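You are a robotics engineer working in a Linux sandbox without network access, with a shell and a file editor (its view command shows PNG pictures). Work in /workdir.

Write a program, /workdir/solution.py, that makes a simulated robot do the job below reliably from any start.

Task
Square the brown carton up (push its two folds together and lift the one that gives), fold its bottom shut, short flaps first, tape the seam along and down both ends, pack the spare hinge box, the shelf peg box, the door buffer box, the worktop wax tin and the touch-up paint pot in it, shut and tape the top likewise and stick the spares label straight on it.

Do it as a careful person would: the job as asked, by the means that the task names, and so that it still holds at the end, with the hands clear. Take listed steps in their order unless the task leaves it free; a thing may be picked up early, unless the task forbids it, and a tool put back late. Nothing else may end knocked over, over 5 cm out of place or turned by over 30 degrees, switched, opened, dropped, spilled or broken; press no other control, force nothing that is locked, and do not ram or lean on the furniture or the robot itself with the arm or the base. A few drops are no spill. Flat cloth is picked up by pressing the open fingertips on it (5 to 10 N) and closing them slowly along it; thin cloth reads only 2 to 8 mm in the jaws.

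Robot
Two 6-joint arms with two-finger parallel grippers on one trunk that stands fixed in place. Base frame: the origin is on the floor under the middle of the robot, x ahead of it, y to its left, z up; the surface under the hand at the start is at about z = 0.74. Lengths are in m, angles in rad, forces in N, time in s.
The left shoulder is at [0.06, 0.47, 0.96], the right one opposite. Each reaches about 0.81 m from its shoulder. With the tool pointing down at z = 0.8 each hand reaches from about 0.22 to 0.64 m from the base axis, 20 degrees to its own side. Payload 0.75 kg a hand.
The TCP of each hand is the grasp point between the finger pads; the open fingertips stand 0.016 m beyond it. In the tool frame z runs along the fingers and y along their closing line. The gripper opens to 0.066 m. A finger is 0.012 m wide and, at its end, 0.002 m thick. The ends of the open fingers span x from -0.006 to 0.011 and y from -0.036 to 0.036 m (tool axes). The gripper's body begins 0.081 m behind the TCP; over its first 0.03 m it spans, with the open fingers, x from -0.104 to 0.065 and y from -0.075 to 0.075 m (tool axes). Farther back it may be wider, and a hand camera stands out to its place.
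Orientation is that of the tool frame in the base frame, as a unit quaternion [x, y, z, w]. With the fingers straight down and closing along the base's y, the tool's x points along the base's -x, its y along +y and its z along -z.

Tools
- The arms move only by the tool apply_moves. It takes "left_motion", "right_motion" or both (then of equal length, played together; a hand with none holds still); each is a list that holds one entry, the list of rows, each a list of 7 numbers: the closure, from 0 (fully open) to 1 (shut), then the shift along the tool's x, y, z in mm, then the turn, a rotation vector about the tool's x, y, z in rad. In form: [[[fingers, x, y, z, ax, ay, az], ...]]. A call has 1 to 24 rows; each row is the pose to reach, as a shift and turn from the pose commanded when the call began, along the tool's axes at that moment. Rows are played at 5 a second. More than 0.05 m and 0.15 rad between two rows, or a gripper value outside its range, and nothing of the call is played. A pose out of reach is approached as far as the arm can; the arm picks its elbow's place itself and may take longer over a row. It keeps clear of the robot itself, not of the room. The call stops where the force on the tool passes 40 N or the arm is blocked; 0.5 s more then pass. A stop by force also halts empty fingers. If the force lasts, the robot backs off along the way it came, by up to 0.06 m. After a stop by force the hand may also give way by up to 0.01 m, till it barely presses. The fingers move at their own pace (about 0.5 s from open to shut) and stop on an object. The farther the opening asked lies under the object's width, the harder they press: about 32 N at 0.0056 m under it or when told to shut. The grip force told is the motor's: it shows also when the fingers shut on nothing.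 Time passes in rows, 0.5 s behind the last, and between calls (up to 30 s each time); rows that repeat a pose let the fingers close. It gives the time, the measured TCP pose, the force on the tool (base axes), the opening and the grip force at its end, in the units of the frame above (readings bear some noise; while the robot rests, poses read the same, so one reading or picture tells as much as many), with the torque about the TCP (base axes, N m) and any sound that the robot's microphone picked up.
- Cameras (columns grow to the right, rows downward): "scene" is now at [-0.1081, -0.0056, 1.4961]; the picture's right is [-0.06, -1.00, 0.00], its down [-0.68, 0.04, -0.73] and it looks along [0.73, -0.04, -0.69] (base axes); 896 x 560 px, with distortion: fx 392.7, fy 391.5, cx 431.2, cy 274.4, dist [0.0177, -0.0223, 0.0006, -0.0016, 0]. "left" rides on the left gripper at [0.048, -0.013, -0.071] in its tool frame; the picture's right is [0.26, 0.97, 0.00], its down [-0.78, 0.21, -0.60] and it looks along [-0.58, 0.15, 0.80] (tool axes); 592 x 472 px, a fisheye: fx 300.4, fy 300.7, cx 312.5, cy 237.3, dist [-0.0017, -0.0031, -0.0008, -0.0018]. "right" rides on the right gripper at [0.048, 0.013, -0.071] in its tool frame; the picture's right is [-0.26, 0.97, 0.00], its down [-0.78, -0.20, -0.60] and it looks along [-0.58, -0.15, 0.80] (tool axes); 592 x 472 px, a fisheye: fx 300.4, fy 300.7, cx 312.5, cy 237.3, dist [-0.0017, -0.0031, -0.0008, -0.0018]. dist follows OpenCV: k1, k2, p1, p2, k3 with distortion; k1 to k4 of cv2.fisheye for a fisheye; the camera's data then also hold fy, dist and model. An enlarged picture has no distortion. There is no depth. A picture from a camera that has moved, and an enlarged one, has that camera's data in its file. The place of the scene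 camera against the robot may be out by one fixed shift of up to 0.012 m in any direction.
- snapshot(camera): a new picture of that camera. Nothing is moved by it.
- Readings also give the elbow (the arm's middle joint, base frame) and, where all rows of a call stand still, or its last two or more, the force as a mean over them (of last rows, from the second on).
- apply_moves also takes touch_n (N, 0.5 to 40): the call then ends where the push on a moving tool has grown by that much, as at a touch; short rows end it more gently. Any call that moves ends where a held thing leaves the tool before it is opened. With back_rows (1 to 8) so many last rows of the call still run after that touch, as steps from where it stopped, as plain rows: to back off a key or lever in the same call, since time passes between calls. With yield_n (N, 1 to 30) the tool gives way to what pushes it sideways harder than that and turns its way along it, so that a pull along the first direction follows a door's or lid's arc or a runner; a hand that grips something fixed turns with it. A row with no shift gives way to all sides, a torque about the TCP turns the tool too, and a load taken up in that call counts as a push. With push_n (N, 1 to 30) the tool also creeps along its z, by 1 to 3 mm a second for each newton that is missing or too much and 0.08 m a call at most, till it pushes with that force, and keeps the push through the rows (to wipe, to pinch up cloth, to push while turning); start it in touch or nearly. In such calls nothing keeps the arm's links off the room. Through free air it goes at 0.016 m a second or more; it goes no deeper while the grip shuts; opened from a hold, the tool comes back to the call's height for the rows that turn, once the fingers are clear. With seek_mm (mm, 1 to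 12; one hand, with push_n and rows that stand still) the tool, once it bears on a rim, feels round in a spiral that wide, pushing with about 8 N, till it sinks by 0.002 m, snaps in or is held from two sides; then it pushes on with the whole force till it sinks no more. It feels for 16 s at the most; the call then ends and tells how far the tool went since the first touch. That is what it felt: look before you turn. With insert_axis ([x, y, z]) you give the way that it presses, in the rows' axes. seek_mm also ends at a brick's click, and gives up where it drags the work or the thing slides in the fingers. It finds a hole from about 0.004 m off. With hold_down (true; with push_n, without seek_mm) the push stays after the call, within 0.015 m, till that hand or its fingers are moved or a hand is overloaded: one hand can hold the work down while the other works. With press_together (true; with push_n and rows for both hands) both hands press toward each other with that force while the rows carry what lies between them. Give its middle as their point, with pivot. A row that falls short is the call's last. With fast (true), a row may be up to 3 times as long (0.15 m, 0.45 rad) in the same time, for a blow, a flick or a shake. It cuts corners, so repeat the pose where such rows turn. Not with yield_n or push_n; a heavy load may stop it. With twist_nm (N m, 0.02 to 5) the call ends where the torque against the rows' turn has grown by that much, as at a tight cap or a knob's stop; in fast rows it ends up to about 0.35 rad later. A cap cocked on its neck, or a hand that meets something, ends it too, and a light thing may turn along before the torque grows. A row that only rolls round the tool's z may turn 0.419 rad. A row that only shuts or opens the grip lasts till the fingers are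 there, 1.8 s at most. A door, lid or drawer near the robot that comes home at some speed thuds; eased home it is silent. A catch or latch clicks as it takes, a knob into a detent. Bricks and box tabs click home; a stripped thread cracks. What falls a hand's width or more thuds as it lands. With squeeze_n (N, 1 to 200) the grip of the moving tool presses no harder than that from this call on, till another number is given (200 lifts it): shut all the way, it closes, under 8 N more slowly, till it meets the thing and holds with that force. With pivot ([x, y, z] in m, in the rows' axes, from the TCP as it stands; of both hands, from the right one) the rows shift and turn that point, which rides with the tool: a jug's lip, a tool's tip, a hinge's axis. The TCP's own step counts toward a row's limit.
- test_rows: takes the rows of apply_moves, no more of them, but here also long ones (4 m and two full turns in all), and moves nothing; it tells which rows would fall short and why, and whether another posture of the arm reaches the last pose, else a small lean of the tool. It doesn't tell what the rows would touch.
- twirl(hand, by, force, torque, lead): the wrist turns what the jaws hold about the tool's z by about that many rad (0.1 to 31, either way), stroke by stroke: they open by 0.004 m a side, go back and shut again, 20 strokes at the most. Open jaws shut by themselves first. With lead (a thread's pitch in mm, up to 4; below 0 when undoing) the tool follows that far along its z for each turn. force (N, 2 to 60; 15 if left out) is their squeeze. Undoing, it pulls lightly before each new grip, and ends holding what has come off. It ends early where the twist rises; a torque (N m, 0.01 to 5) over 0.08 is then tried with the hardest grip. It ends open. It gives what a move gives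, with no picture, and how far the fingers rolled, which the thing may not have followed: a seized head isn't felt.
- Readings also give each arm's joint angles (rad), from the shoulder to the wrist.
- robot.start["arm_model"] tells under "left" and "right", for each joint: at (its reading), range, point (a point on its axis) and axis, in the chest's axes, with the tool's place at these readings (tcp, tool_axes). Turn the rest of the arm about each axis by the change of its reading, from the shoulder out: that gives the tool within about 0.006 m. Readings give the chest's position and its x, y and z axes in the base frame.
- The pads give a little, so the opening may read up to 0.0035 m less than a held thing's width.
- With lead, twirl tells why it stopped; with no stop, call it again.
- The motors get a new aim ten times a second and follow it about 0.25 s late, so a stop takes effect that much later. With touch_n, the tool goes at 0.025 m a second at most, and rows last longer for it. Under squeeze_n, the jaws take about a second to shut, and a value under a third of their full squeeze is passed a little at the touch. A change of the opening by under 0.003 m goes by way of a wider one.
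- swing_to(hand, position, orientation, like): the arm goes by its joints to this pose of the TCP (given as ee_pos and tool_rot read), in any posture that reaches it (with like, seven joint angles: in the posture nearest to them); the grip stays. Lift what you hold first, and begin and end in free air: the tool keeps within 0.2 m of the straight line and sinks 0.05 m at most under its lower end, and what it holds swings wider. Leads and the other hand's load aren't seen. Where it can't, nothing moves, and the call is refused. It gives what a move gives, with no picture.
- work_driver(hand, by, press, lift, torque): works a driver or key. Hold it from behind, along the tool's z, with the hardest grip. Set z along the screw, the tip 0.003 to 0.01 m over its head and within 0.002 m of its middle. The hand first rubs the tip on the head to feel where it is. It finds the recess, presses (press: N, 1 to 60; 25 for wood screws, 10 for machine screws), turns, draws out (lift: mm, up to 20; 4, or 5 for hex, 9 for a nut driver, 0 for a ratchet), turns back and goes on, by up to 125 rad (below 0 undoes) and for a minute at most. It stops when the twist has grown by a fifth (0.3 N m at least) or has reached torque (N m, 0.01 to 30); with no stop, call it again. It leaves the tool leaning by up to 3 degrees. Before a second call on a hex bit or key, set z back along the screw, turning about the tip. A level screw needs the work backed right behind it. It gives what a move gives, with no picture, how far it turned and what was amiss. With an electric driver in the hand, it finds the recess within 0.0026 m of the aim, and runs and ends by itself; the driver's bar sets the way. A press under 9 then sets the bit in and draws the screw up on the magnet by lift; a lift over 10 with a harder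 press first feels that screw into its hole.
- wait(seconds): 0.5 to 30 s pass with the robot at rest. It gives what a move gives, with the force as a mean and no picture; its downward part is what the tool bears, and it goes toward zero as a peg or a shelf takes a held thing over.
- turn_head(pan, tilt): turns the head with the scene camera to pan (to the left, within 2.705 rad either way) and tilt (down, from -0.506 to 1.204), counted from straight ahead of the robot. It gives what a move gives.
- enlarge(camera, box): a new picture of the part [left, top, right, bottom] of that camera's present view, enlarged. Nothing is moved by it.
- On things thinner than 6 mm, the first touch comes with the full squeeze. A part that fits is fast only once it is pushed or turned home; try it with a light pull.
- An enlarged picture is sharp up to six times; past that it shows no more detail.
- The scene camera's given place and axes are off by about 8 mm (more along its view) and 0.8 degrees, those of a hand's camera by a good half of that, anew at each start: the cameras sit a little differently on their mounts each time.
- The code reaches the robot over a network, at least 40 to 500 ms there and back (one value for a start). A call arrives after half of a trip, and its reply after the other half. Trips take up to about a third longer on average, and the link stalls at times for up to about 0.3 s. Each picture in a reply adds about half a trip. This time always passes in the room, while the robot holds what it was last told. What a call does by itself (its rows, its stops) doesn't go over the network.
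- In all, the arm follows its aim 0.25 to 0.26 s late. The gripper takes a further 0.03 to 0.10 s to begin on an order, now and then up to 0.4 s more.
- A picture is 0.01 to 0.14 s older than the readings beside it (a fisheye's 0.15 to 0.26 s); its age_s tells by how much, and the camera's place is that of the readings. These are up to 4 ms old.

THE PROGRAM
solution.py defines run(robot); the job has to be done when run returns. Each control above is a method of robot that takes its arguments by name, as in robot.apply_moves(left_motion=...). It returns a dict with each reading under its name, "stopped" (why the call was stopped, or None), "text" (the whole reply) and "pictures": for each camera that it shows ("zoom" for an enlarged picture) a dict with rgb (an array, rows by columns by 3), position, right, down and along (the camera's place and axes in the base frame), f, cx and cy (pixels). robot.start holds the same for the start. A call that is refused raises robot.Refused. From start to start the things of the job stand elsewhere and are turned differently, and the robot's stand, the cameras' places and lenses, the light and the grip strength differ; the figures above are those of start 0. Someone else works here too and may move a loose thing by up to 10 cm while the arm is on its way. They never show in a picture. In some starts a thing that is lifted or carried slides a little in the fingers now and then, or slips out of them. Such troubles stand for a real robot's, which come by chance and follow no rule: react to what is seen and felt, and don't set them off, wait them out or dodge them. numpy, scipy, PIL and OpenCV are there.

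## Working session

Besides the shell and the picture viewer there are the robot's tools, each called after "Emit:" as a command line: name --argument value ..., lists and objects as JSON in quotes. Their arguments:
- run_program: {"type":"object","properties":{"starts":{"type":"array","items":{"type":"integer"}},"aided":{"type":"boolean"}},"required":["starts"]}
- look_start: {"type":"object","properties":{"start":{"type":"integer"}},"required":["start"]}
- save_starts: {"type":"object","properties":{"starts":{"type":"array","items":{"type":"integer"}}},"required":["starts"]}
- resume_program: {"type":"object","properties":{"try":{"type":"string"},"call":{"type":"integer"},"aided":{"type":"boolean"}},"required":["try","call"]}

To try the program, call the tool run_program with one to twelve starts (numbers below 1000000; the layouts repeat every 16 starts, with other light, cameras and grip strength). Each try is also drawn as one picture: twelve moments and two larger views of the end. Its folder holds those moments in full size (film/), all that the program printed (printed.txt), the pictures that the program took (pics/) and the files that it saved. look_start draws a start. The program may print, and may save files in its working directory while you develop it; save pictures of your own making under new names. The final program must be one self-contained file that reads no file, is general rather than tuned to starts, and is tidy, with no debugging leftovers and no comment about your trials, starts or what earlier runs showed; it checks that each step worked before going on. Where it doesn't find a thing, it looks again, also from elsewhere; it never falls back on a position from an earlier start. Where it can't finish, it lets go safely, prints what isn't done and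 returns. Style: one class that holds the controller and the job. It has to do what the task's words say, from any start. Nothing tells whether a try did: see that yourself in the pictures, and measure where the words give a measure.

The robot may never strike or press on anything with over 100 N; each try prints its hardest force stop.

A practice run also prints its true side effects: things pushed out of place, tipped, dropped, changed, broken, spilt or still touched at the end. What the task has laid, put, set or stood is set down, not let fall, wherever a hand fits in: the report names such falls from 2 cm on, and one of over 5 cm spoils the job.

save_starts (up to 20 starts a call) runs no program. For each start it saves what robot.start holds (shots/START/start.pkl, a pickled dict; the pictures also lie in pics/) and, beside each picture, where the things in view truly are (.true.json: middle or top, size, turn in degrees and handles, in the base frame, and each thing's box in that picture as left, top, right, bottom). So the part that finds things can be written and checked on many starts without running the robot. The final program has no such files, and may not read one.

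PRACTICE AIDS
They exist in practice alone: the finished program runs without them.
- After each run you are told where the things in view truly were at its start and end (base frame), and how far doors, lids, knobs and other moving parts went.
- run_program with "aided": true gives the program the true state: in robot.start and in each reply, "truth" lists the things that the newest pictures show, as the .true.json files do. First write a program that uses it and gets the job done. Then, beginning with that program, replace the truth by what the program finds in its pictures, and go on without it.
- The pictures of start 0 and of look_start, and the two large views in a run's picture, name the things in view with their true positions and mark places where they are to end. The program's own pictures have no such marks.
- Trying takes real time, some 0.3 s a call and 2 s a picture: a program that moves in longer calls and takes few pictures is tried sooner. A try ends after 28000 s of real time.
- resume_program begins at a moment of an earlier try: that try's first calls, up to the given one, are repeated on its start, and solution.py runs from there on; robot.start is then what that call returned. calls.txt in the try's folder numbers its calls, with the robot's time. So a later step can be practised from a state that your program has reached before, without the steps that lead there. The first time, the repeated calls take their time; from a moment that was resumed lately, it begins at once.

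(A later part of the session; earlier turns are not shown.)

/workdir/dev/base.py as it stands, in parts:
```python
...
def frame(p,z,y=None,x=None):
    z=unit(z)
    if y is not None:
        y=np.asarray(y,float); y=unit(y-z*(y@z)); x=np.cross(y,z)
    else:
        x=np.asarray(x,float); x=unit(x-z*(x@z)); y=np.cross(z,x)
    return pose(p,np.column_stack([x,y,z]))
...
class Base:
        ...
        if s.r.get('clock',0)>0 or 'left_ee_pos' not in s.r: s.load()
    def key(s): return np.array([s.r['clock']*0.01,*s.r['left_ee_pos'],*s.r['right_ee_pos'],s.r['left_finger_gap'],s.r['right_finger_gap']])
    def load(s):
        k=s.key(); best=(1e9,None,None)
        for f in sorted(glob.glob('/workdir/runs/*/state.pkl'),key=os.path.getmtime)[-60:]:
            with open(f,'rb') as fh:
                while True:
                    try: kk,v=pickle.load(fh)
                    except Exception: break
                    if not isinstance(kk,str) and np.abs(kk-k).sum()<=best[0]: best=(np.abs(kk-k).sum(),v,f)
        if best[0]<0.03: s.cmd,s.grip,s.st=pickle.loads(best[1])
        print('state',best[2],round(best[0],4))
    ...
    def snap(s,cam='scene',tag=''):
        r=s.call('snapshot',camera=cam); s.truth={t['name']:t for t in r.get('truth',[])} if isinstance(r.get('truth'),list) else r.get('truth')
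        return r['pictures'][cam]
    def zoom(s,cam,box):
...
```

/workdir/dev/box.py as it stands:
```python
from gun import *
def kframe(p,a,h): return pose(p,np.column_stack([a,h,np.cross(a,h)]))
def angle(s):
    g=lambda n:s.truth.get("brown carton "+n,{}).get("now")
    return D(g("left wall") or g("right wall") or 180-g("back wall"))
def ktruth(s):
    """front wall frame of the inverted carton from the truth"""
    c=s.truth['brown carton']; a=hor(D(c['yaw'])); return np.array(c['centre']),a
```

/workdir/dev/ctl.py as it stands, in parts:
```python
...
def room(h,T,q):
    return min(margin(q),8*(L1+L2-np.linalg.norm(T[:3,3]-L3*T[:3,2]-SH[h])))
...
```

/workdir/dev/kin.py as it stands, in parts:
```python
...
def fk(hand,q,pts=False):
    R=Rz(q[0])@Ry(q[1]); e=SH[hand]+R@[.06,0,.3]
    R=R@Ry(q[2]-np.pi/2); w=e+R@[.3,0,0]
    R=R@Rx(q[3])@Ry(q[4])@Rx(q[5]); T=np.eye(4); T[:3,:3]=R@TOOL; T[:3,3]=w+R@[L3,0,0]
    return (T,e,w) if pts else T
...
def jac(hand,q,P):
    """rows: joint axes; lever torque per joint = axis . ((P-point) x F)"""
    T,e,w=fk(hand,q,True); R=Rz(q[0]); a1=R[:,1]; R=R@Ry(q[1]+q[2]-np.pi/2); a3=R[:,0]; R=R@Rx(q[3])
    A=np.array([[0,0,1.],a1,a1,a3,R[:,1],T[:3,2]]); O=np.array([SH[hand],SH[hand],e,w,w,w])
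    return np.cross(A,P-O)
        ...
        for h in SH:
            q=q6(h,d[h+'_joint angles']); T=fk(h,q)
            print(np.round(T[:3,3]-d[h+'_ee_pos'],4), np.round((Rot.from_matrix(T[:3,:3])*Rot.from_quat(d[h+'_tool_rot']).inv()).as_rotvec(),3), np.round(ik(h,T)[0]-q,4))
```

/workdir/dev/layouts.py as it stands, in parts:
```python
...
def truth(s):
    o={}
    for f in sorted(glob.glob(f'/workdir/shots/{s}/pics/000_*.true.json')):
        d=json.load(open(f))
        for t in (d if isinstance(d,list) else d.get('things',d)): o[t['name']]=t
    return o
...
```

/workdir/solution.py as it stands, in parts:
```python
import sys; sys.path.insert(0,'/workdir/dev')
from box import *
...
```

View /workdir/tmp/m.png

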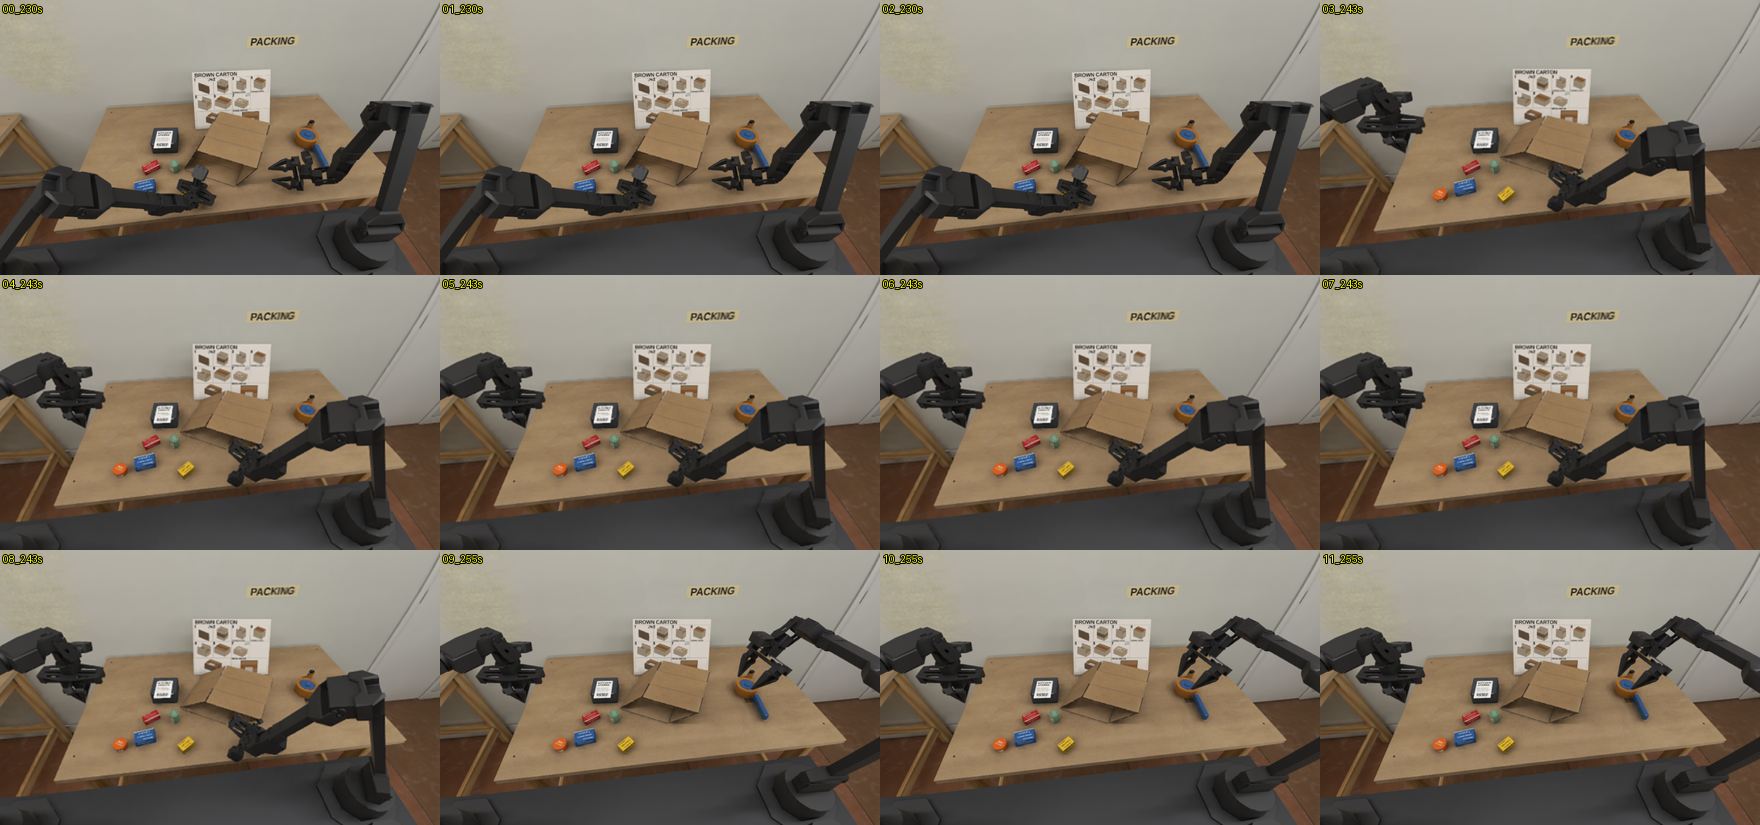

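```bash
mkdir -p /workdir/src; cd /workdir; cat > src/00_head.py <<'E'
"""Squares, shuts, tapes, packs and labels a folding carton with two arms."""
import cv2
import numpy as np
from scipy import ndimage
from scipy.optimize import least_squares
from scipy.spatial.transform import Rotation

X, Y, Z = np.eye(3)
HANDS = ("left", "right")
rad = np.radians

# The arms: shoulders, links, joint ranges, and how far each joint trails its aim.
SHOULDER = {"left": np.array([0.06, 0.47, 0.96]), "right": np.array([0.06, -0.47, 0.96])}
UPPER, CRANK, FORE, HAND = np.hypot(0.3, 0.06), np.arctan2(0.06, 0.3), 0.3, 0.2
Q_MIN = np.array([-3.054, -1.815, 0.035, -3.054, -1.832, -3.054])
Q_MAX = np.array([3.054, 1.221, 3.106, 3.054, 2.199, 3.054])
FRICTION = np.array([0.005, 0.0098, 0.0088, 0.0036, 0.0032, 0.006])
GIVE = np.array([0.003, 0.003, 0.0065, 0.011, 0.012, 0.04])
FLANGE = np.array([[0.0, 0, 1], [0, 1, 0], [-1, 0, 0]])
TIP, JAW, TABLE = 0.016, 0.066, 0.74

E
cat > src/10_geom.py <<'E'

class Trouble(Exception):
    """A step did not work."""


# ---- poses (4 x 4 matrices) ----

def unit(v):
    return np.asarray(v, float) / np.linalg.norm(v)


def heading(yaw):
    return np.array([np.cos(yaw), np.sin(yaw), 0.0])


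def wrap(angle, period=2 * np.pi):
    return (angle + period / 2) % period - period / 2


def pose(place, axes=np.eye(3)):
    T = np.eye(4)
    T[:3, :3], T[:3, 3] = axes, place
    return T


def flat(place, yaw):
    return pose(place, Rotation.from_rotvec(yaw * Z).as_matrix())


def yaw_of(T):
    return np.arctan2(T[1, 0], T[0, 0])


def tool(place, fingers, closing):
    """The tool with its TCP at place, from the way the fingers point and close."""
    z = unit(fingers)
    y = unit(closing - z * (closing @ z))
    return pose(place, np.column_stack([np.cross(y, z), y, z]))


def tip(place, fingers, closing, side=0.0):
    """Likewise with the fingertips at place, or the one that stands side off the middle."""
    return along(tool(place, fingers, closing), [0, side, -TIP])


def shift(T, by):
    return pose(T[:3, 3] + by, T[:3, :3])


def along(T, by):
    return shift(T, T[:3, :3] @ np.asarray(by, float))


def turned(T, axis, angle, about):
    R = Rotation.from_rotvec(axis * angle).as_matrix()
    return pose(about + R @ (T[:3, 3] - about), R @ T[:3, :3])


def put(T, points):
    return np.asarray(points, float) @ T[:3, :3].T + T[:3, 3]


def inverse(T):
    return np.linalg.inv(T)


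def turn_between(A, B):
    return Rotation.from_matrix(B[:3, :3] @ A[:3, :3].T).as_rotvec()


def between(A, B, t):
    R = Rotation.from_rotvec(turn_between(A, B) * t).as_matrix()
    return pose(A[:3, 3] * (1 - t) + B[:3, 3] * t, R @ A[:3, :3])


def steps(A, B, step, turn):
    far = np.linalg.norm(A[:3, 3] - B[:3, 3]) / step
    return max(1, int(np.ceil(max(far, np.linalg.norm(turn_between(A, B)) / turn) - 1e-6)))


def box_distance(T, half, points):
    out = np.abs((points - T[:3, 3]) @ T[:3, :3]) - half
    return np.linalg.norm(np.maximum(out, 0), axis=-1) + np.minimum(out.max(axis=-1), 0)


# ---- arm kinematics ----

def links(hand, q):
    """Elbow, wrist, forearm axes and tool axes for one or many sets of joint angles."""
    q = np.asarray(q)
    upper = Rotation.from_euler("ZY", q[..., :2]).as_matrix()
    fore = Rotation.from_euler("ZY", np.stack([q[..., 0], q[..., 1] + q[..., 2] - np.pi / 2], -1)).as_matrix()
    elbow = SHOULDER[hand] + upper @ [0.06, 0, 0.3]
    axes = fore @ Rotation.from_euler("XYX", q[..., 3:]).as_matrix() @ FLANGE
    return elbow, elbow + FORE * fore[..., 0], fore, axes


def forward(hand, q):
    _, wrist, _, axes = links(hand, q)
    return pose(wrist + HAND * axes[:, 2], axes)


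def postures(hand, T):
    """The two sets of joint angles that give a tool pose; none if it is too far."""
    w = T[:3, 3] - HAND * T[:3, 2] - SHOULDER[hand]
    d = np.linalg.norm(w)
    if not 0.05 < d < UPPER + FORE - 1e-4:
        return []
    q0 = np.arctan2(w[1], w[0])
    q1 = np.arccos(w[2] / d) - np.arccos((UPPER ** 2 + d * d - FORE ** 2) / (2 * UPPER * d)) - CRANK
    q2 = np.pi - np.arccos((UPPER ** 2 + FORE ** 2 - d * d) / (2 * UPPER * FORE)) + CRANK
    c0, s0, c, s = np.cos(q0), np.sin(q0), np.sin(q1 + q2), -np.cos(q1 + q2)
    M = np.array([[c0 * c, s0 * c, -s], [-s0, c0, 0], [c0 * s, s0 * s, c]]) @ T[:3, :3] @ FLANGE.T
    bend = np.arccos(np.clip(M[0, 0], -1, 1))
    return [np.array([q0, q1, q2, np.arctan2(k * M[1, 0], -k * M[2, 0]), k * bend,
                      np.arctan2(k * M[0, 1], k * M[0, 2])]) for k in (1, -1)]


def nearest_posture(hand, T, q):
    return min(postures(hand, T), key=lambda p: np.abs(p - q).sum(), default=None)


def leeway(q):
    """How far a posture is from the joints' ends and from the stretched arm, in rad."""
    return min((q - Q_MIN).min(), (Q_MAX - q).min(), q[2] - CRANK - 0.2)


def follow(hand, path, q):
    """The postures along a path of poses, from q on, and their least leeway."""
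    track, least = [q], leeway(q)
    for A, B in zip(path, path[1:]):
        n = steps(A, B, 0.04, 0.15)
        for i in range(1, n + 1):
            q = nearest_posture(hand, between(A, B, i / n) if i < n else B, track[-1])
            if q is None:
                return -9.0, np.array(track)
            least = min(least, leeway(q), 0.9 - np.abs(q - track[-1]).max())
            track.append(q)
    return least, np.array(track)


def best_track(hand, path):
    tracks = [follow(hand, path, q) for q in postures(hand, path[0])]
    return max(tracks, key=lambda t: t[0], default=(-9.0, None))


def levers(hand, q, point):
    """Rows that turn a force at point into the torque on each joint."""
    elbow, wrist, fore, axes = links(hand, q)
    pitch = fore[:, 1] * np.cos(q[3]) + fore[:, 2] * np.sin(q[3])
    pivots = np.array([SHOULDER[hand], SHOULDER[hand], elbow, wrist, wrist, wrist])
    return np.cross([Z, fore[:, 1], fore[:, 1], fore[:, 0], pitch, axes[:, 2]], point - pivots)


def sag(hand, q):
    """How far the arm's own weight bends each joint."""
    elbow, wrist, _, axes = links(hand, q)
    out = heading(q[0])
    e, w = (elbow - SHOULDER[hand]) @ out, (wrist - SHOULDER[hand]) @ out
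    p = w + HAND * axes[:, 2] @ out
    lift = levers(hand, q, wrist + HAND * axes[:, 2])[:, 2]
    return np.array([0, 0.0195 * w + 0.022 * e + 0.0136 * p, 0.021 * (w - e) + 0.008 * (p - e),
                     -0.044 * lift[3], -0.025 * lift[4], 0])


def hand_balls(closure):
    """The gripper as balls (x, y, z, radius) in the tool frame."""
    g = JAW / 2 * (1 - closure)
    pairs = [(0.002, g + 0.002, 0.009, 0.007), (0.002, g + 0.007, -0.012, 0.012), (0, g + 0.012, -0.035, 0.018),
             (0, g + 0.014, -0.062, 0.024), (0, 0.047, -0.108, 0.031)]
    middle = [(0, 0, -0.11, 0.036), (0.05, 0, -0.08, 0.017), (-0.05, 0, -0.125, 0.022), (-0.083, 0, -0.108, 0.03),
              (0, 0, -0.155, 0.036), (0, 0, -HAND, 0.042)]
    return np.array([(x, k * y, z, r) for x, y, z, r in pairs for k in (1, -1)] + middle)


def arm_balls(hand, q, balls):
    """Middles and radii of the arm's balls for many postures, given those that ride with the tool."""
    elbow, wrist, _, axes = links(hand, q)
    riding = wrist[:, None] + (balls[:, :3] + HAND * Z) @ axes.transpose(0, 2, 1)
    fore = elbow[:, None] + np.array([0, 0.2, 0.4, 0.6, 0.8])[:, None] * (wrist - elbow)[:, None]
    return np.concatenate([riding, fore], axis=1), np.r_[balls[:, 3], 0.055, 0.045, 0.04, 0.04, 0.04]

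E
cat > src/30_motion.py <<'E'

class Packer:
    """The controller and the job."""

    def __init__(self, robot):
        self.robot, self.now = robot, robot.start
        self.rng = np.random.default_rng(0)
        self.aim, self.q, self.lead, self.sent, self.closure, self.load = {}, {}, {}, {}, {}, {}
        self.things = {"trunk": (pose([-0.07, 0, 0.4]), np.array([0.265, 0.75, 0.445]))}
        for hand in HANDS:
            self.closure[hand] = 0.0
            self.settle(hand)
            self.sent[hand] = forward(hand, self.q[hand] - sag(hand, self.q[hand]))

    # ---- readings ----

    def call(self, name, **arguments):
        reply = getattr(self.robot, name)(**arguments)
        if "left_ee_pos" in reply:
            self.now = reply
        return reply

    def at(self, hand):
        return pose(self.now[hand + "_ee_pos"], Rotation.from_quat(self.now[hand + "_tool_rot"]).as_matrix())

    def joints(self, hand):
        q = np.delete(self.now[hand + "_joint angles"], 2)
        return q * [-1, 1, 1, -1, 1, -1] if hand == "left" else q

    def gap(self, hand):
        return self.now[hand + "_finger_gap"]

    def lag(self, hand):
        return self.at(hand)[:3, 3] - self.aim[hand][:3, 3]

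    def settle(self, hand):
        """Take the measured pose for the aim."""
        self.aim[hand] = self.sent[hand] = self.at(hand)
        self.q[hand], self.lead[hand] = self.joints(hand), np.zeros(6)

    # ---- moves ----

    def play(self, tracks, **options):
        """Send each hand through its postures, one a row, aiming off for friction and weight."""
        count = len(next(iter(tracks.values())))
        for first in range(0, count, 24):
            for hand, track in tracks.items():
                origin, rows = inverse(self.sent[hand]), []
                for q in track[first:first + 24]:
                    self.lead[hand] = np.clip(self.lead[hand] + 4 * (q - self.q[hand]), -FRICTION, FRICTION)
                    self.q[hand], self.aim[hand] = q, forward(hand, q)
                    droop = sag(hand, q)
                    if hand in self.load:
                        weight, balls = self.load[hand]
                        droop -= GIVE * weight * levers(hand, q, put(self.aim[hand], balls[0, :3]))[:, 2]
                    self.sent[hand] = forward(hand, q + self.lead[hand] - droop)
                    row = origin @ self.sent[hand]
                    rows.append([self.closure[hand], *(1000 * row[:3, 3]).tolist(),
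                                 *Rotation.from_matrix(row[:3, :3]).as_rotvec().tolist()])
                options[hand + "_motion"] = [rows]
            reply = self.call("apply_moves", **options)
            if reply["stopped"] or "out of reach" in reply["text"]:
                for hand in tracks:
                    self.settle(hand)
                raise Trouble("a move fell short: " + (reply["stopped"] or "out of reach"))

    def move(self, paths, step=0.03, turn=0.1, rest=0, **options):
        """Straight moves through the poses given for each hand, the hands in step."""
        paths = {h: [p] if isinstance(p, np.ndarray) else list(p) for h, p in paths.items()}
        tracks, last = {h: [self.q[h]] for h in paths}, dict(self.aim)
        for leg in zip(*paths.values()):
            n = max(steps(last[h], T, step, turn) for h, T in zip(paths, leg))
            for hand, T in zip(paths, leg):
                for i in range(1, n + 1):
                    q = nearest_posture(hand, between(last[hand], T, i / n), tracks[hand][-1])
                    if q is None or (q < Q_MIN).any() or (q > Q_MAX).any():
                        raise Trouble(f"the {hand} hand cannot reach {T[:3, 3].round(2)}")
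                    tracks[hand].append(q)
                last[hand] = T
        self.play({h: t[1:] + t[-1:] * rest for h, t in tracks.items()}, **options)

    def go(self, hand, path, **options):
        self.move({hand: path}, **options)

    def by(self, hand, offset, **options):
        self.go(hand, shift(self.aim[hand], offset), **options)

    def grip(self, closure, *hands, **options):
        self.closure.update({hand: float(closure) for hand in hands})
        self.play({hand: [self.q[hand]] * 3 for hand in hands}, **options)

    def balls(self, hand, closure=None):
        balls = hand_balls(self.closure[hand] if closure is None else closure)
        return np.vstack([balls, self.load[hand][1]]) if hand in self.load else balls

    def clearances(self, hand, track, closure=None, without=()):
        """For each posture, how far the arm and its load stay from each thing in the room."""
        points, radii = arm_balls(hand, np.atleast_2d(track), self.balls(hand, closure))
        gaps = [points[..., 2] - TABLE]
        gaps += [box_distance(*box, points) for name, box in self.things.items() if name not in without]
        other = HANDS[hand == "left"]
        if other not in without:
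            others, their_radii = arm_balls(other, self.q[other][None], self.balls(other))
            gaps.append((np.linalg.norm(points[:, :, None] - others[0], axis=-1) - their_radii).min(axis=-1))
        return (np.array(gaps) - radii).min(axis=-1).T

    def route(self, hand, goal):
        """Corners of a free way to a posture, found by growing a tree from each end."""
        start = self.q[hand]
        need = np.minimum(self.clearances(hand, [start, goal]).min(axis=0) - 0.002, 0.03)

        def free(a, b):
            track = np.linspace(a, b, int(np.abs(b - a).max() / 0.03) + 2)
            blocked = (self.clearances(hand, track) < need).any(axis=1)
            return (True, b) if not blocked.any() else (False, track[max(blocked.argmax() - 2, 0)])

        if free(start, goal)[0]:
            return [start, goal]
        low = np.maximum(np.minimum(start, goal) - 0.7, Q_MIN + 0.1)
        high = np.minimum(np.maximum(start, goal) + 0.7, Q_MAX - 0.1)
        low[2] = max(low[2], 0.5)
        trees = [[[start]], [[goal]]]
        for count in range(1500):
            target, tips = self.rng.uniform(low, high), {}
            for side in (count % 2, 1 - count % 2):
                branch = min(trees[side], key=lambda way: np.linalg.norm(way[-1] - target))
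                joined, target = free(branch[-1], target)
                tips[side] = branch + [target]
                trees[side].append(tips[side])
            if joined:
                way = tips[0] + tips[1][::-1]
                way = np.vstack([np.linspace(a, b, 4, endpoint=False) for a, b in zip(way, way[1:])] + [goal])
                corners = [0]
                while corners[-1] < len(way) - 1:
                    i = corners[-1]
                    corners.append(next((j for j in range(len(way) - 1, i, -1) if free(way[i], way[j])[0]), i + 1))
                return way[corners]
        raise Trouble(f"no free way for the {hand} hand")

    def travel(self, hand, path):
        """Go round everything to the first pose of path, in a posture that can follow the rest."""
        path = [path] if isinstance(path, np.ndarray) else path
        tracks = [follow(hand, path, q) for q in postures(hand, path[0])]
        tracks = [t for t in tracks if t[0] > 0]
        if not tracks:
            raise Trouble(f"the {hand} hand cannot reach {path[0][:3, 3].round(2)}")
        goal = max(tracks, key=lambda t: min(t[0], 0.3) - 0.02 * np.abs(t[1][0] - self.q[hand]).sum())[1][0]
        corners, track = self.route(hand, goal), []
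        for a, b in zip(corners, corners[1:]):
            n = int(np.abs(b - a).max() / 0.12) + 1
            while True:
                poses = [forward(hand, q) for q in np.linspace(a, b, n + 1)]
                if all(steps(A, B, 0.036, 0.115) == 1 for A, B in zip(poses, poses[1:])):
                    break
                n += 1 + n // 8
            track += list(np.linspace(a, b, n + 1)[1:])
        self.play({hand: track})
        if np.abs(self.joints(hand) - goal).max() > 0.5:
            self.q[hand] = self.joints(hand)
            if follow(hand, path, self.q[hand])[0] < 0:
                raise Trouble(f"the {hand} wrist turned the other way")

E
cat > dev/build.py <<'E'
"""joins src/*.py into dev/job.py"""
import glob
s=''.join(open(f).read() for f in sorted(glob.glob('/workdir/src/*.py')))
open('/workdir/dev/job.py','w').write(s.rstrip()+'\n')
E
cat > dev/dev.py <<'E'
"""development wrapper round job.Packer: state per call, truth, debug pictures"""
import sys,os,glob,pickle,json,time; sys.path.insert(0,'/workdir/dev')
import build
from job import *
import job
np.set_printoptions(precision=4,suppress=True,linewidth=170)
from base import project as proj0
D=np.radians
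class Dev(Packer):
    SKIP=('robot','now','n')
    def __init__(s,robot,resume=None):
        s.n=0; s.truth={}; s.st={}
        Packer.__init__(s,robot); s.settruth(robot.start)
        if resume and robot.start['clock']>0:
            s.n=resume[1]; st={}
            with open(glob.glob(f'/workdir/runs/{resume[0]}*/state.pkl')[0],'rb') as fh:
                while True:
                    try: k,v=pickle.load(fh); st[k]=v
                    except Exception: break
            for k in sorted(st):
                if k<s.n:
                    with open('state.pkl','ab') as g: pickle.dump((k,st[k]),g)
            s.__dict__.update(pickle.loads(st[s.n]))
    def settruth(s,r):
        if isinstance(r.get('truth'),list):
            s.truth={t['name']:t for t in r['truth']}; s.st.setdefault('seen',{}).update(s.truth)
    def save(s):
        with open('state.pkl','ab') as f: pickle.dump((s.n,pickle.dumps({k:v for k,v in s.__dict__.items() if k not in s.SKIP})),f)
    def call(s,name,**kw):
        s.n+=1; r=Packer.call(s,name,**kw)
        if name in('snapshot','enlarge'): s.settruth(r)
        s.save(); return r
    def mark(s,tag): s.save(); print(f'== {tag} [{s.n}]')
    def show(s,tag='',hands=HANDS):
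        o=f'[{s.n}] {tag}'
        for h in ([hands] if isinstance(hands,str) else hands):
            o+=f' | {h[0]} {s.at(h)[:3,3].round(3)} e{(s.lag(h)*1000).round(1)} {np.degrees(np.linalg.norm(turn_between(s.at(h),s.aim[h]))):.1f}d F{np.round(s.now[h+"_ft_force"])} g{s.gap(h)*1000:.1f}'
        for l in s.now['text'].split('\n'):
            if not l.startswith(('clock','left_','right_','chest','head pan','left joints','right joints','stops so')) and 'f, cx and cy' not in l: o+=' // '+l
        print(o)
    def view(s,P,half=0.3,quiet=False):
        pic=s.st.get('scenepic')
        if pic is None: pic=s.st['scenepic']={k:v for k,v in s.call('snapshot',camera='scene')['pictures']['scene'].items() if k!='rgb'}
        uv=proj0(pic,P)[0]; w=half*pic['f']/np.linalg.norm(np.array(P)-pic['position']); h=w*0.75
        z=s.call('enlarge',camera='scene',box=[int(v) for v in (max(uv[0]-w,0),max(uv[1]-h,0),min(uv[0]+w,896),min(uv[1]+h,560))])
        if not quiet: s.tsum()
        return z['pictures']['zoom']
    def tsum(s):
        T=s.truth; g=lambda n:T.get("brown carton "+n,{}).get("now"); c=T.get("brown carton")
        f=lambda e:" ".join(k[0].upper()+str(g(k+" "+e+" flap")) for k in ("left","right","front","back") if g(k+" "+e+" flap") is not None)
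        print(f"   T[{s.n}] wall",s.wall(),"| bot",f("bottom"),"| top",f("top"),"|","" if not c else (c["centre"],c["yaw"],c["tilt"]))
    def wall(s):
        g=lambda n:s.truth.get("brown carton "+n,{}).get("now")
        return g("left wall") or g("right wall") or (g("back wall") and round(180-g("back wall"),1))
    def true_things(s):
        for n,t in s.st['seen'].items():
            if 'size' in t and 'centre' in t and not n.startswith('brown') and n!='spares label':
                s.things[n]=(flat(t['centre'],D(t['yaw'])),np.array(t['size'])/2)
    def lying(s):
        t=s.truth['brown carton']; a=heading(D(t['yaw'])); return np.array([*t['centre'][:2],0.74]),a,np.cross(Z,a)
E
cat > dev/dry.py <<'E'
"""kinematic mock: python3 dev/dry.py START [r]"""
import sys,runpy,io,contextlib,traceback; sys.path.insert(0,'/workdir/dev')
from dev import *
import dev
from layouts import truth
class Mock:
    class Refused(Exception): pass
    def __init__(s,n,resume):
        s.start=pickle.load(open(f'/workdir/shots/{n%16}/start.pkl','rb')); s.start['truth']=list(truth(n%16).values()); s.pics=s.start['pictures']; s.r=dict(s.start)
        if resume: s.start['clock']=1
    def reply(s,**kw):
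        c=s.ctl; r=dict(s.r,stopped=None,text='',truth=list(c.truth.values()),**kw)
        for h in HANDS:
            T=c.aim[h]; q=c.q[h]*([-1,1,1,-1,1,-1] if h=='left' else 1)
            r[h+'_ee_pos']=T[:3,3].tolist(); r[h+'_tool_rot']=Rotation.from_matrix(T[:3,:3]).as_quat().tolist(); r[h+'_joint angles']=np.insert(q,2,0).tolist()
            r[h+'_finger_gap']=0.066*(1-c.closure[h])
        return r
    def apply_moves(s,**kw):
        for h in HANDS:
            P=np.eye(4)
            for r in kw.get(h+'_motion',[[]])[0]:
                T=pose(np.array(r[1:4])/1000,Rotation.from_rotvec(r[4:]).as_matrix())
                if steps(P,T,0.05,0.15)>1: print('ROW TOO LONG',h,s.ctl.n)
                P=T
        return s.reply()
    def snapshot(s,camera): return s.reply(pictures={camera:s.pics[camera]})
    def enlarge(s,camera,box): return s.reply(pictures={'zoom':s.pics[camera]})
    def wait(s,**kw): return s.reply()
    def turn_head(s,**kw): return s.reply()
os.makedirs('/workdir/tmp/dry',exist_ok=True); os.chdir('/workdir/tmp/dry'); open('state.pkl','wb').close()
m=Mock(int(sys.argv[1]),len(sys.argv)>2); init=Dev.__init__
def hook(s,robot,*a,**k):
    m.ctl=s; init(s,robot,*a,**k); s.now=m.reply()
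Dev.__init__=hook
o=io.StringIO(); t0=time.time()
try:
    with contextlib.redirect_stdout(o): runpy.run_path('/workdir/solution.py')['run'](m)
    print('dry ok',m.ctl.n,round(time.time()-t0,1),'s')
except Exception:
    print(o.getvalue()[-300:]); print('\n'.join(l for l in traceback.format_exc().split('\n') if '^^' not in l and '~~' not in l)[-800:])
print('\n'.join([l for l in o.getvalue().split('\n') if l.startswith(('WARN','ROW','#'))][:25]))
E
python3 - <<'E'
import sys; sys.path.insert(0,'/workdir/dev')
from dev import *
import kin,ctl
rng=np.random.default_rng(1)
for i in range(4):
    q=rng.uniform([-1,-.5,.6,-1,-1,-2],[1,1,2,1,2,2]); h=HANDS[i%2]
    print(np.abs(forward(h,q)-kin.fk(h,q)).max().round(6), np.abs(nearest_posture(h,forward(h,q),q)-q).max().round(6), np.abs(sag(h,q)-ctl.sag(h,q)).max().round(6), np.abs(levers(h,q,Z)-kin.jac(h,q,Z)).max().round(6))
E
python3 - <<'E'
import json
d=json.load(open('/workdir/shots/13/pics/000_scene.true.json')); print([t['name'] for t in d['things']])
E
```

```text
0.0 0.0 0.0 0.0
0.0 0.0 0.0 0.0
0.0 0.0 0.0 0.0
0.0 0.0 0.0 0.0
['brown carton', 'spare hinge box', 'brown carton inside', 'shelf peg box', 'door buffer box', 'worktop wax tin', 'touch-up paint pot', 'spares label', 'brown carton left bottom flap', 'brown carton front bottom flap', 'brown carton back bottom flap', 'brown carton left wall', 'label feeder', 'brown carton back wall', 'brown carton left top flap', 'brown carton front top flap']
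```

```bash
cd /workdir; cat > dev/steps.py <<'E'
from dev import *
def park(s):
    s.things['wall']=(pose([0.9,0,1.0]),np.array([0.1,1,0.5]))
    s.travel('left',tool([0.3,0.45,1.08],-Z,Y)); s.travel('right',tool([0.28,-0.62,1.08],-Z,Y))
    s.call('snapshot',camera='scene'); s.true_things()
def flatbox(s,C,a,h=0.013): s.things['carton']=(flat(C+0.085*a+h/2*Z,np.arctan2(a[1],a[0])),np.array([0.205,0.135,h/2]))
def crack(s,C,a,b,top=40):
    flatbox(s,C,a); tl=D(30); tr=D(58)
    L=tip(C-0.008*a-0.15*b,-Z*np.cos(tl)+b*np.sin(tl),-a); R=tip(C+0.305*a-0.075*b,-Z*np.cos(tr)-a*np.sin(tr),Z,0.034)
    s.grip(1,'left'); s.travel('right',[shift(R,0.05*Z),R]); s.travel('left',[shift(L,0.04*Z),L])
    s.move({'left':shift(L,0.004*Z),'right':shift(R,0.0005*Z)},step=0.01)
    s.by('left',-0.012*Z,step=0.005); L=shift(L,Z*(s.at('left')[2,3]+0.0005-L[2,3])); s.go('left',L,step=0.005)
    s.by('right',-0.035*a,step=0.004); s.by('left',0.026*b,step=0.004); s.by('left',-0.018*Z,step=0.004)
    R=s.aim['right']
    s.go('right',[shift(R,0.155*((np.cos(t)-1)*a+(np.sin(t)-0.035)*Z)) for t in D(np.linspace(2,top,5)[1:])],step=0.015)
E
cat > solution.py <<'E'
import sys; sys.path.insert(0,'/workdir/dev')
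from steps import *
def run(robot):
    s=Dev(robot); park(s); C,a,b=s.lying(); print([n for n in s.things])
    crack(s,C,a,b); s.view(C+0.08*a+0.05*Z); s.call('wait',seconds=8); s.view(C+0.08*a+0.05*Z); s.show('cracked')
    s.go('left',[shift(s.aim['left'],0.018*Z),shift(s.aim['left'],0.05*Z-0.03*b)],step=0.006); s.view(C+0.08*a+0.05*Z); s.mark('released')
    print(s.truth['brown carton'])
E
python3 dev/dry.py 13
```

```text
dry ok 20 0.1 s
```

Emit:
run_program --starts '[13]' --aided true

```text
start 13: the program ran to its end; ended at 45 s after 20 calls; force stops 0; side effects: spares carton right bottom is still touched; picture: runs/036_start13/film.png
truly, at the start (base frame, m): brown carton middle [0.487, -0.142, 0.742], turned -112.0 degrees; spare hinge box middle [0.392, 0.192, 0.757], turned 100.0 degrees; brown carton inside top [0.445, -0.126, 0.828], turned -112.0 degrees; shelf peg box middle [0.338, 0.027, 0.753], turned -52.0 degrees; door buffer box middle [0.494, 0.179, 0.755], turned -62.0 degrees; worktop wax tin middle [0.37, 0.286, 0.753], turned -118.0 degrees; touch-up paint pot middle [0.48, 0.069, 0.765], turned -167.0 degrees; spares label middle [0.609, 0.121, 0.815], turned -94.0 degrees; brown carton left bottom flap middle [0.416, -0.076, 0.749], turned to 0.0 degrees (shut 90.0, open 0.0); brown carton front bottom flap middle [0.399, -0.107, 0.742], turned to 0.0 degrees (shut 90.0, open 0.0); brown carton back bottom flap middle [0.337, -0.265, 0.752], turned to 0.0 degrees (shut 90.0, open 0.0); brown carton left wall middle [0.499, -0.109, 0.749], turned to 2.0 degrees (shut 90.0, open 0.0); label feeder middle [0.635, 0.119, 0.777], turned -94.0 degrees; brown carton back wall middle [0.424, -0.3, 0.752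], turned to 178.0 degrees (shut 90.0, open 0.0); brown carton left top flap middle [0.583, -0.143, 0.749], turned to 0.0 degrees (shut 90.0, open 0.0); brown carton front top flap middle [0.574, -0.177, 0.742], turned to 0.0 degrees (shut 90.0, open 0.0)
truly, at the end (base frame, m): brown carton middle [0.514, -0.125, 0.753], turned -114.0 degrees; spare hinge box middle [0.392, 0.192, 0.757], turned 100.0 degrees; brown carton inside top [0.478, -0.1, 0.84], turned -114.0 degrees; shelf peg box middle [0.338, 0.027, 0.753], turned -52.0 degrees; door buffer box middle [0.494, 0.179, 0.755], turned -62.0 degrees; worktop wax tin middle [0.37, 0.286, 0.753], turned -118.0 degrees; touch-up paint pot middle [0.48, 0.069, 0.765], turned -167.0 degrees; spares label middle [0.609, 0.121, 0.815], turned -94.0 degrees; brown carton right bottom flap middle [0.352, -0.266, 0.805], turned to 1.3 degrees (shut 90.0, open 0.0); brown carton front bottom flap middle [0.429, -0.087, 0.753], turned to -1.2 degrees (shut 90.0, open 0.0); brown carton back bottom flap middle [0.367, -0.223, 0.837], turned to -0.1 degrees (shut 90.0, open 0.0); brown carton left bottom flap middle [0.451, -0.047, 0.786], turned to 0.1 degrees (shut 90.0, open 0.0); brown carton right wall middle [0.434, -0.304, 0.804], turned to 22.7 degrees (shut 90.0, open 0.0); brown carton back wall middle [0.453, -0.262, 0.836], turned to 157.3 degrees (shut 90.0, open 0.0); brown carton right top flap middle [0.516, -0.341, 0.803], turned to -0.0 degrees (shut 90.0, open 0.0); brown carton left wall middle [0.533, -0.084, 0.786], turned to 22.7 degrees (shut 90.0, open 0.0)
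truly, parts that move: brown carton left bottom flap turns from 90 (shut) to 0 (open) degrees: 0 at the start, 0 to 0.1 on the way, 0.1 at the end; brown carton front bottom flap turns from 90 (shut) to 0 (open) degrees: 0 at the start, -1.2 to 0 on the way, -1.2 at the end; brown carton back bottom flap turns from 90 (shut) to 0 (open) degrees: 0 at the start, -0.1 to 0 on the way, -0.1 at the end; brown carton left wall turns from 90 (shut) to 0 (open) degrees: 2 at the start, 2 to 36.4 on the way, 22.7 at the end; brown carton back wall turns from 90 (shut) to 0 (open) degrees: 178 at the start, 143.6 to 178 on the way, 157.3 at the end; brown carton left top flap turns from 90 (shut) to 0 (open) degrees: 0 at the start, 0 to 0 on the way, 0 at the end; brown carton front top flap turns from 90 (shut) to 0 (open) degrees: 0 at the start, 0 to 0.2 on the way, 0.2 at the end; brown carton back top flap turns from 90 (shut) to 0 (open) degrees: 0 at the start, 0 to 0 on the way, 0 at the end
['trunk', 'wall', 'spare hinge box', 'shelf peg box', 'door buffer box', 'worktop wax tin', 'touch-up paint pot', 'label feeder', 'blue tape gun']
   T[16] wall 35.9 | bot L0.1 R1.9 F-0.6 B-0.1 | top R-0.0 B0.0 | ([0.507, -0.137, 0.742], -114.0, 0)
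   T[18] wall 36.4 | bot L0.1 R1.9 F-0.6 B-0.1 | top R-0.0 B0.0 | ([0.507, -0.136, 0.742], -114.0, 0)
[18] cracked | l [ 0.372 -0.092  0.754] e[ 4.4 -6.5 17.5] 1.6d F[-5.  6. 10.] g0.0 | r [ 0.333 -0.33   0.872] e[ 1.8 -3.2  0.2] 0.8d F[ 0. -2. -3.] g66.1
   T[20] wall 22.7 | bot L0.1 R1.3 F-1.2 B-0.1 | top R-0.0 B0.0 | ([0.514, -0.125, 0.753], -114.0, 5)
== released [20]
{'name': 'brown carton', 'centre': [0.514, -0.125, 0.753], 'size': [0.24, 0.101, 0.004], 'yaw': -114.0, 'tilt': 5, 'foot_top_z': [0.74, 0.766]}
```

```bash
cd /workdir; python3 dev/mont.py last -3 3 520
```

```text
/workdir/runs/036_start13 3 (1560, 326)
```

View /workdir/tmp/m.png

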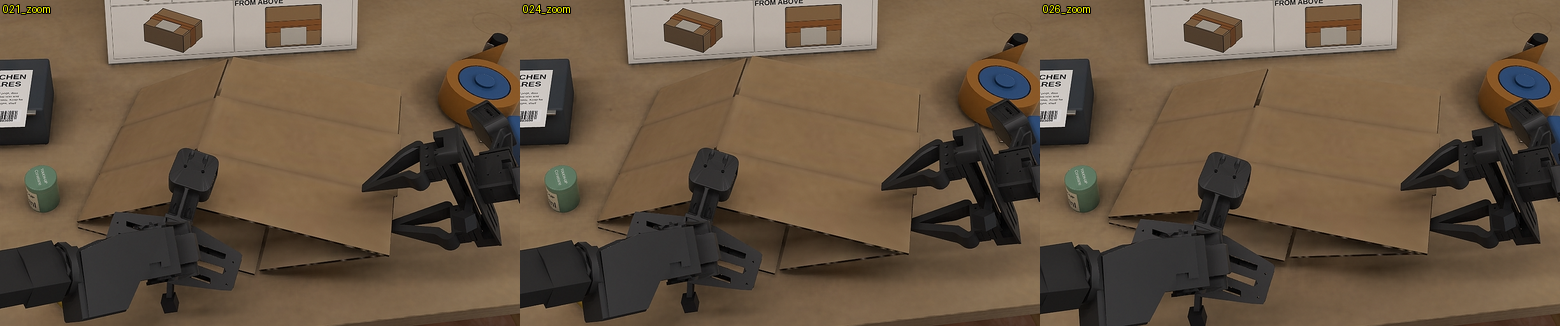

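```bash
cd /workdir; cat >> dev/steps.py <<'E'
def foldhand(O,a,ph,hmin=0.13):
    w=np.array([0.24+0.17*np.cos(ph),0.17*np.sin(ph)]); d=np.linalg.norm(w); h=max(w[1],hmin) if ph<np.pi/2 else w[1]
    el=np.arcsin(h/d)-np.arctan2(w[1],w[0])+ph/2; z=-a*np.cos(el)-Z*np.sin(el)
    return tip(O+a*np.sqrt(d*d-h*h)+(h+0.004)*Z+z*min(0.075,0.028/np.tan(ph/2)),z,Z)
E
cat > solution.py <<'E'
import sys; sys.path.insert(0,'/workdir/dev')
from steps import *
def run(robot):
    s=Dev(robot,('036',20)); s.view([0.5,-0.2,0.8]); C,a,b=s.lying()
    O=C-0.12*a; tl=D(32)
    s.things['carton']=(flat(C+0.06*a+0.04*Z,np.arctan2(a[1],a[0])),np.array([0.18,0.135,0.05]))
    L=tip(O-0.02*a-0.04*b,-Z*np.cos(tl)+a*np.sin(tl),b)
    print('# clear',dict(zip(['table']+list(s.things),s.clearances('left',nearest_posture('left',L,s.q['left']),0.0)[0].round(3).tolist())))
    s.by('left',0.06*Z-0.02*b); s.grip(0.2,'left'); s.travel('left',[shift(L,0.09*Z-0.02*a),L]); s.go('left',shift(L,0.01*Z),step=0.02); s.go('left',shift(L,-0.002*Z),step=0.004)
    s.by('left',0.014*a,step=0.005); s.show('stop','left'); s.view(C+0.08*a+0.05*Z)
    O=O-0.075*b
    for ph in (25,35,50,70,90,105):
        s.go('right',foldhand(O,a,D(ph)),step=0.01,turn=0.05,rest=1); s.show(ph); s.view(C+0.08*a+0.05*Z)
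    s.call('wait',seconds=20)
    s.go('right',[foldhand(O,a,D(p)) for p in (90,75,65)],step=0.01); s.by('right',0.07*a+0.02*Z,step=0.01); s.go('left',[shift(s.aim['left'],0.02*Z-0.01*a),shift(s.aim['left'],0.15*Z-0.05*a)],step=0.01); s.view(C+0.08*a+0.05*Z); s.mark('squared')
E
python3 dev/dry.py 13 r
```

```text
   T[21] wall 22.7 | bot L0.1 R1.3 F-1.2 B-0.1 | top R-0.0 B0.0 | ([0.514, -0.125, 0.753], -114.0, 5)

+list(s.things),s.clearances('left',nearest_posture('left',L,s.q['left']),0.0)[0].round(3).tolist())))
  File "/workdir/dev/job.py", line 301, in clearances
    points, radii = arm_balls(hand, np.atleast_2d(track), self.balls(hand, closure))
  File "/workdir/dev/job.py", line 199, in arm_balls
    elbow, wrist, _, axes = links(hand, q)
  File "/workdir/dev/job.py", line 112, in links
    upper = Rotation.from_euler("ZY", q[..., :2]).as_matrix()
  File "scipy/spatial/transform/_rotation.pyx", line 1428, in scipy.spatial.transform._rotation.Rotation.from_euler
  File "scipy/spatial/transform/_rotation.pyx", line 541, in scipy.spatial.transform._rotation._format_angles
ValueError: Expected `angles` to be at most 2-dimensional with width equal to number of axes specified, got (1, 1) for shape
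```

```bash
cd /workdir; cat >> src/30_motion.py <<'E'
    def choose(self, hand, paths, closure=None, without=(), near=0.02, table=True):
        """Of many paths, listed from the most wanted on, the index of the best that the arm can follow."""
        best, most = None, -np.inf
        for i, path in enumerate(paths):
            room, track = best_track(hand, path)
            if room > 0.02:
                gap = self.clearances(hand, track, closure, without)[:, 0 if table else 1:].min()
                score = min(room, 0.3) + 30 * min(gap, near) - 0.1 * i / len(paths)
                if gap > 0 and score > most:
                    best, most = i, score
        if best is None:
            raise Trouble(f"the {hand} hand has no room near {paths[0][-1][:3, 3].round(2)}")
        return best

E
python3 - <<'E'
p='/workdir/solution.py'; s=open(p).read()
i=s.index("    L=tip(O"); j=s.index("    s.by('left',0.06")
s=s[:i]+"""    c=[]
    for tl in (35,28,42):
        for az in (0,20,40,55):
            for off in (-0.04,-0.02,0,-0.06):
                u=a*np.cos(D(az))+b*np.sin(D(az)); L=tip(O-0.02*a+off*b,-Z*np.cos(D(tl))+u*np.sin(D(tl)),np.cross(Z,u)); c.append(((tl,az,off),[shift(L,0.09*Z-0.02*a),L]))
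    i=s.choose('left',[p for _,p in c],1.0,('carton',),table=False); print('#',c[i][0]); L=c[i][1][1]
"""+s[j:].replace("s.grip(0.2,'left'); ","")
open(p,'w').write(s)
E
python3 dev/dry.py 13 r
```

```text
   T[21] wall 22.7 | bot L0.1 R1.3 F-1.2 B-0.1 | top R-0.0 B0.0 | ([0.514, -0.125, 0.753], -114.0, 5)

Traceback (most recent call last):
  File "/workdir/dev/dry.py", line 37, in <module>
    with contextlib.redirect_stdout(o): runpy.run_path('/workdir/solution.py')['run'](m)
  File "/workdir/solution.py", line 12, in run
    i=s.choose('left',[p for _,p in c],1.0,('carton',),table=False); print('#',c[i][0]); L=c[i][1][1]
  File "/workdir/dev/job.py", line 377, in choose
    raise Trouble(f"the {hand} hand has no room near {paths[0][-1][:3, 3].round(2)}")
job.Trouble: the left hand has no room near [0.54 0.03 0.75]
```

```bash
cd /workdir; cat >> dev/steps.py <<'E'
def kframe(p,a,h): return pose(p,np.column_stack([a,h,np.cross(a,h)]))
def standup(s,C,a,b,ph,goal,a1):
    e=np.array([np.cos(ph),0,np.sin(ph)]); K0=along(kframe(C+0.002*Z,a,b),0.085*e); K2=kframe([*goal,0.74+0.135],a1,-Z)
    s.things['carton']=(K0,np.array([0.12+0.085*e[0],0.135,0.087*e[2]]))
    path=[shift(K0,0.03*Z)]+[between(K0,K2,t) for t in np.linspace(0,1,7)[1:]]
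    for T,z in zip(path[1:],(0.90,0.92,0.925,0.925,0.92,0.895)): T[2,3]=z
    path.append(K2); c=[]
    for p in (30,20,40):
      for sg in (1,-1):
        g=tool([0.12,-0.108,0],np.cos(D(p))*Y-np.sin(D(p))*e,sg*np.cross(Y,e))
        P=[along(K0@g,[0,0,-0.07]),K0@g]+[K@g for K in path]; c.append(P+[along(P[-1],[0,0,-0.05])])
    P=c[s.choose('right',c,0.4,('carton',))]
    s.grip(0.3,'right'); s.travel('right',P); s.go('right',P[1],step=0.015); s.grip(1,'right'); s.show('grip','right')
    s.go('right',P[2:-2]); s.go('right',P[-2],step=0.005); s.grip(0.3,'right'); s.go('right',P[-1],step=0.015)
    s.things['carton']=(K2,np.array([0.12+0.085*e[0],0.135,0.087*e[2]]))
E
cat > solution.py <<'E'
import sys; sys.path.insert(0,'/workdir/dev')
from steps import *
def run(robot):
    s=Dev(robot); s.n=81; s.closure['left']=1.; s.call('snapshot',camera='scene'); C,a,b=s.lying(); s.true_things()
    s.things['carton']=(flat(C+0.035*a+0.08*Z,np.arctan2(a[1],a[0])),np.array([0.155,0.135,0.08])); park(s)
    standup(s,C,a,b,D(66.3),(0.43,-0.17),heading(D(-145)))
    s.travel('right',tool([0.28,-0.62,1.08],-Z,Y)); s.view([0.45,-0.17,0.88]); print(s.truth['brown carton']); s.mark('stood')
E
python3 dev/dry.py 13
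```

```text
Traceback (most recent call last):
  File "/workdir/dev/dry.py", line 37, in <module>
    with contextlib.redirect_stdout(o): runpy.run_path('/workdir/solution.py')['run'](m)
  File "/workdir/solution.py", line 6, in run
    standup(s,C,a,b,D(66.3),(0.43,-0.17),heading(D(-145)))
  File "/workdir/dev/steps.py", line 31, in standup
    P=c[s.choose('right',c,0.4,('carton',))]
  File "/workdir/dev/job.py", line 377, in choose
    raise Trouble(f"the {hand} hand has no room near {paths[0][-1][:3, 3].round(2)}")
job.Trouble: the right hand has no room near [ 0.34 -0.26  1.03]
```

```bash
cd /workdir; cat >> dev/dev.py <<'E'
    def choose(s,hand,paths,closure=None,without=(),**kw):
        try: return Packer.choose(s,hand,paths,closure,without,**kw)
        except Trouble:
            names=['table']+[n for n in s.things if n not in without]+['other']
            for p in paths[:8]:
                room,tr=best_track(hand,p)
                c=None if tr is None else s.clearances(hand,tr,closure,without).min(axis=0)
                print('# room',round(room,2),None if tr is None else (len(tr),{n:round(float(v),3) for n,v in zip(names,c) if v<0.01}))
            raise
E
sed -i "s/C,a,b=s.lying(); s.true_things()/C=np.array([0.537,-0.137,0.74]); a=heading(D(-118)); b=np.cross(Z,a); s.true_things()/" solution.py; python3 dev/dry.py 13 | tail -8
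```

```text
job.Trouble: the right hand has no room near [ 0.34 -0.26  1.03]

# room 0.68 (19, {'trunk': -0.032})
# room -5.22 (19, {'trunk': 0.006})
# room 0.57 (19, {'trunk': -0.028})
# room -5.23 (19, {'trunk': -0.019})
# room 0.64 (19, {'trunk': -0.009})
# room -0.03 (19, {})
```

```bash
cd /workdir; python3 - <<'E'
import sys; sys.path.insert(0,'/workdir/dev')
from steps import *
from base import loadpic,onplane,rays
C=np.array([0.537,-0.137,0.74]); a=heading(D(-118)); b=np.cross(Z,a); ph=D(66.3)
e=np.array([np.cos(ph),0,np.sin(ph)]); K0=along(kframe(C+0.002*Z,a,b),0.085*e)
g=tool([0.12,-0.108,0],np.cos(D(30))*Y-np.sin(D(30))*e,np.cross(Y,e)); T=along(K0@g,[0,0,-0.07])
q=postures('right',T)[0]; p,r=arm_balls('right',q[None],hand_balls(0.4)); d=box_distance(pose([-0.07,0,0.4]),np.array([0.265,0.75,0.445]),p[0])-r
for i in np.argsort(d)[:4]: print(i,p[0,i].round(3),r[i],d[i].round(3))
E
sed -i 's/for p in (30,20,40)/for p in (35,40,45,50)/; s/along(K0@g,\[0,0,-0.07\])/along(K0@g,[0,0,-0.06])/' dev/steps.py; python3 dev/dry.py 13 | tail -8
```

```text
13 [ 0.193 -0.137  0.836] 0.03 -0.032
12 [ 0.188 -0.151  0.869] 0.022 0.002
8 [ 0.196 -0.22   0.882] 0.031 0.006
10 [ 0.215 -0.181  0.902] 0.036 0.025
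dry ok 97 0.4 s
```

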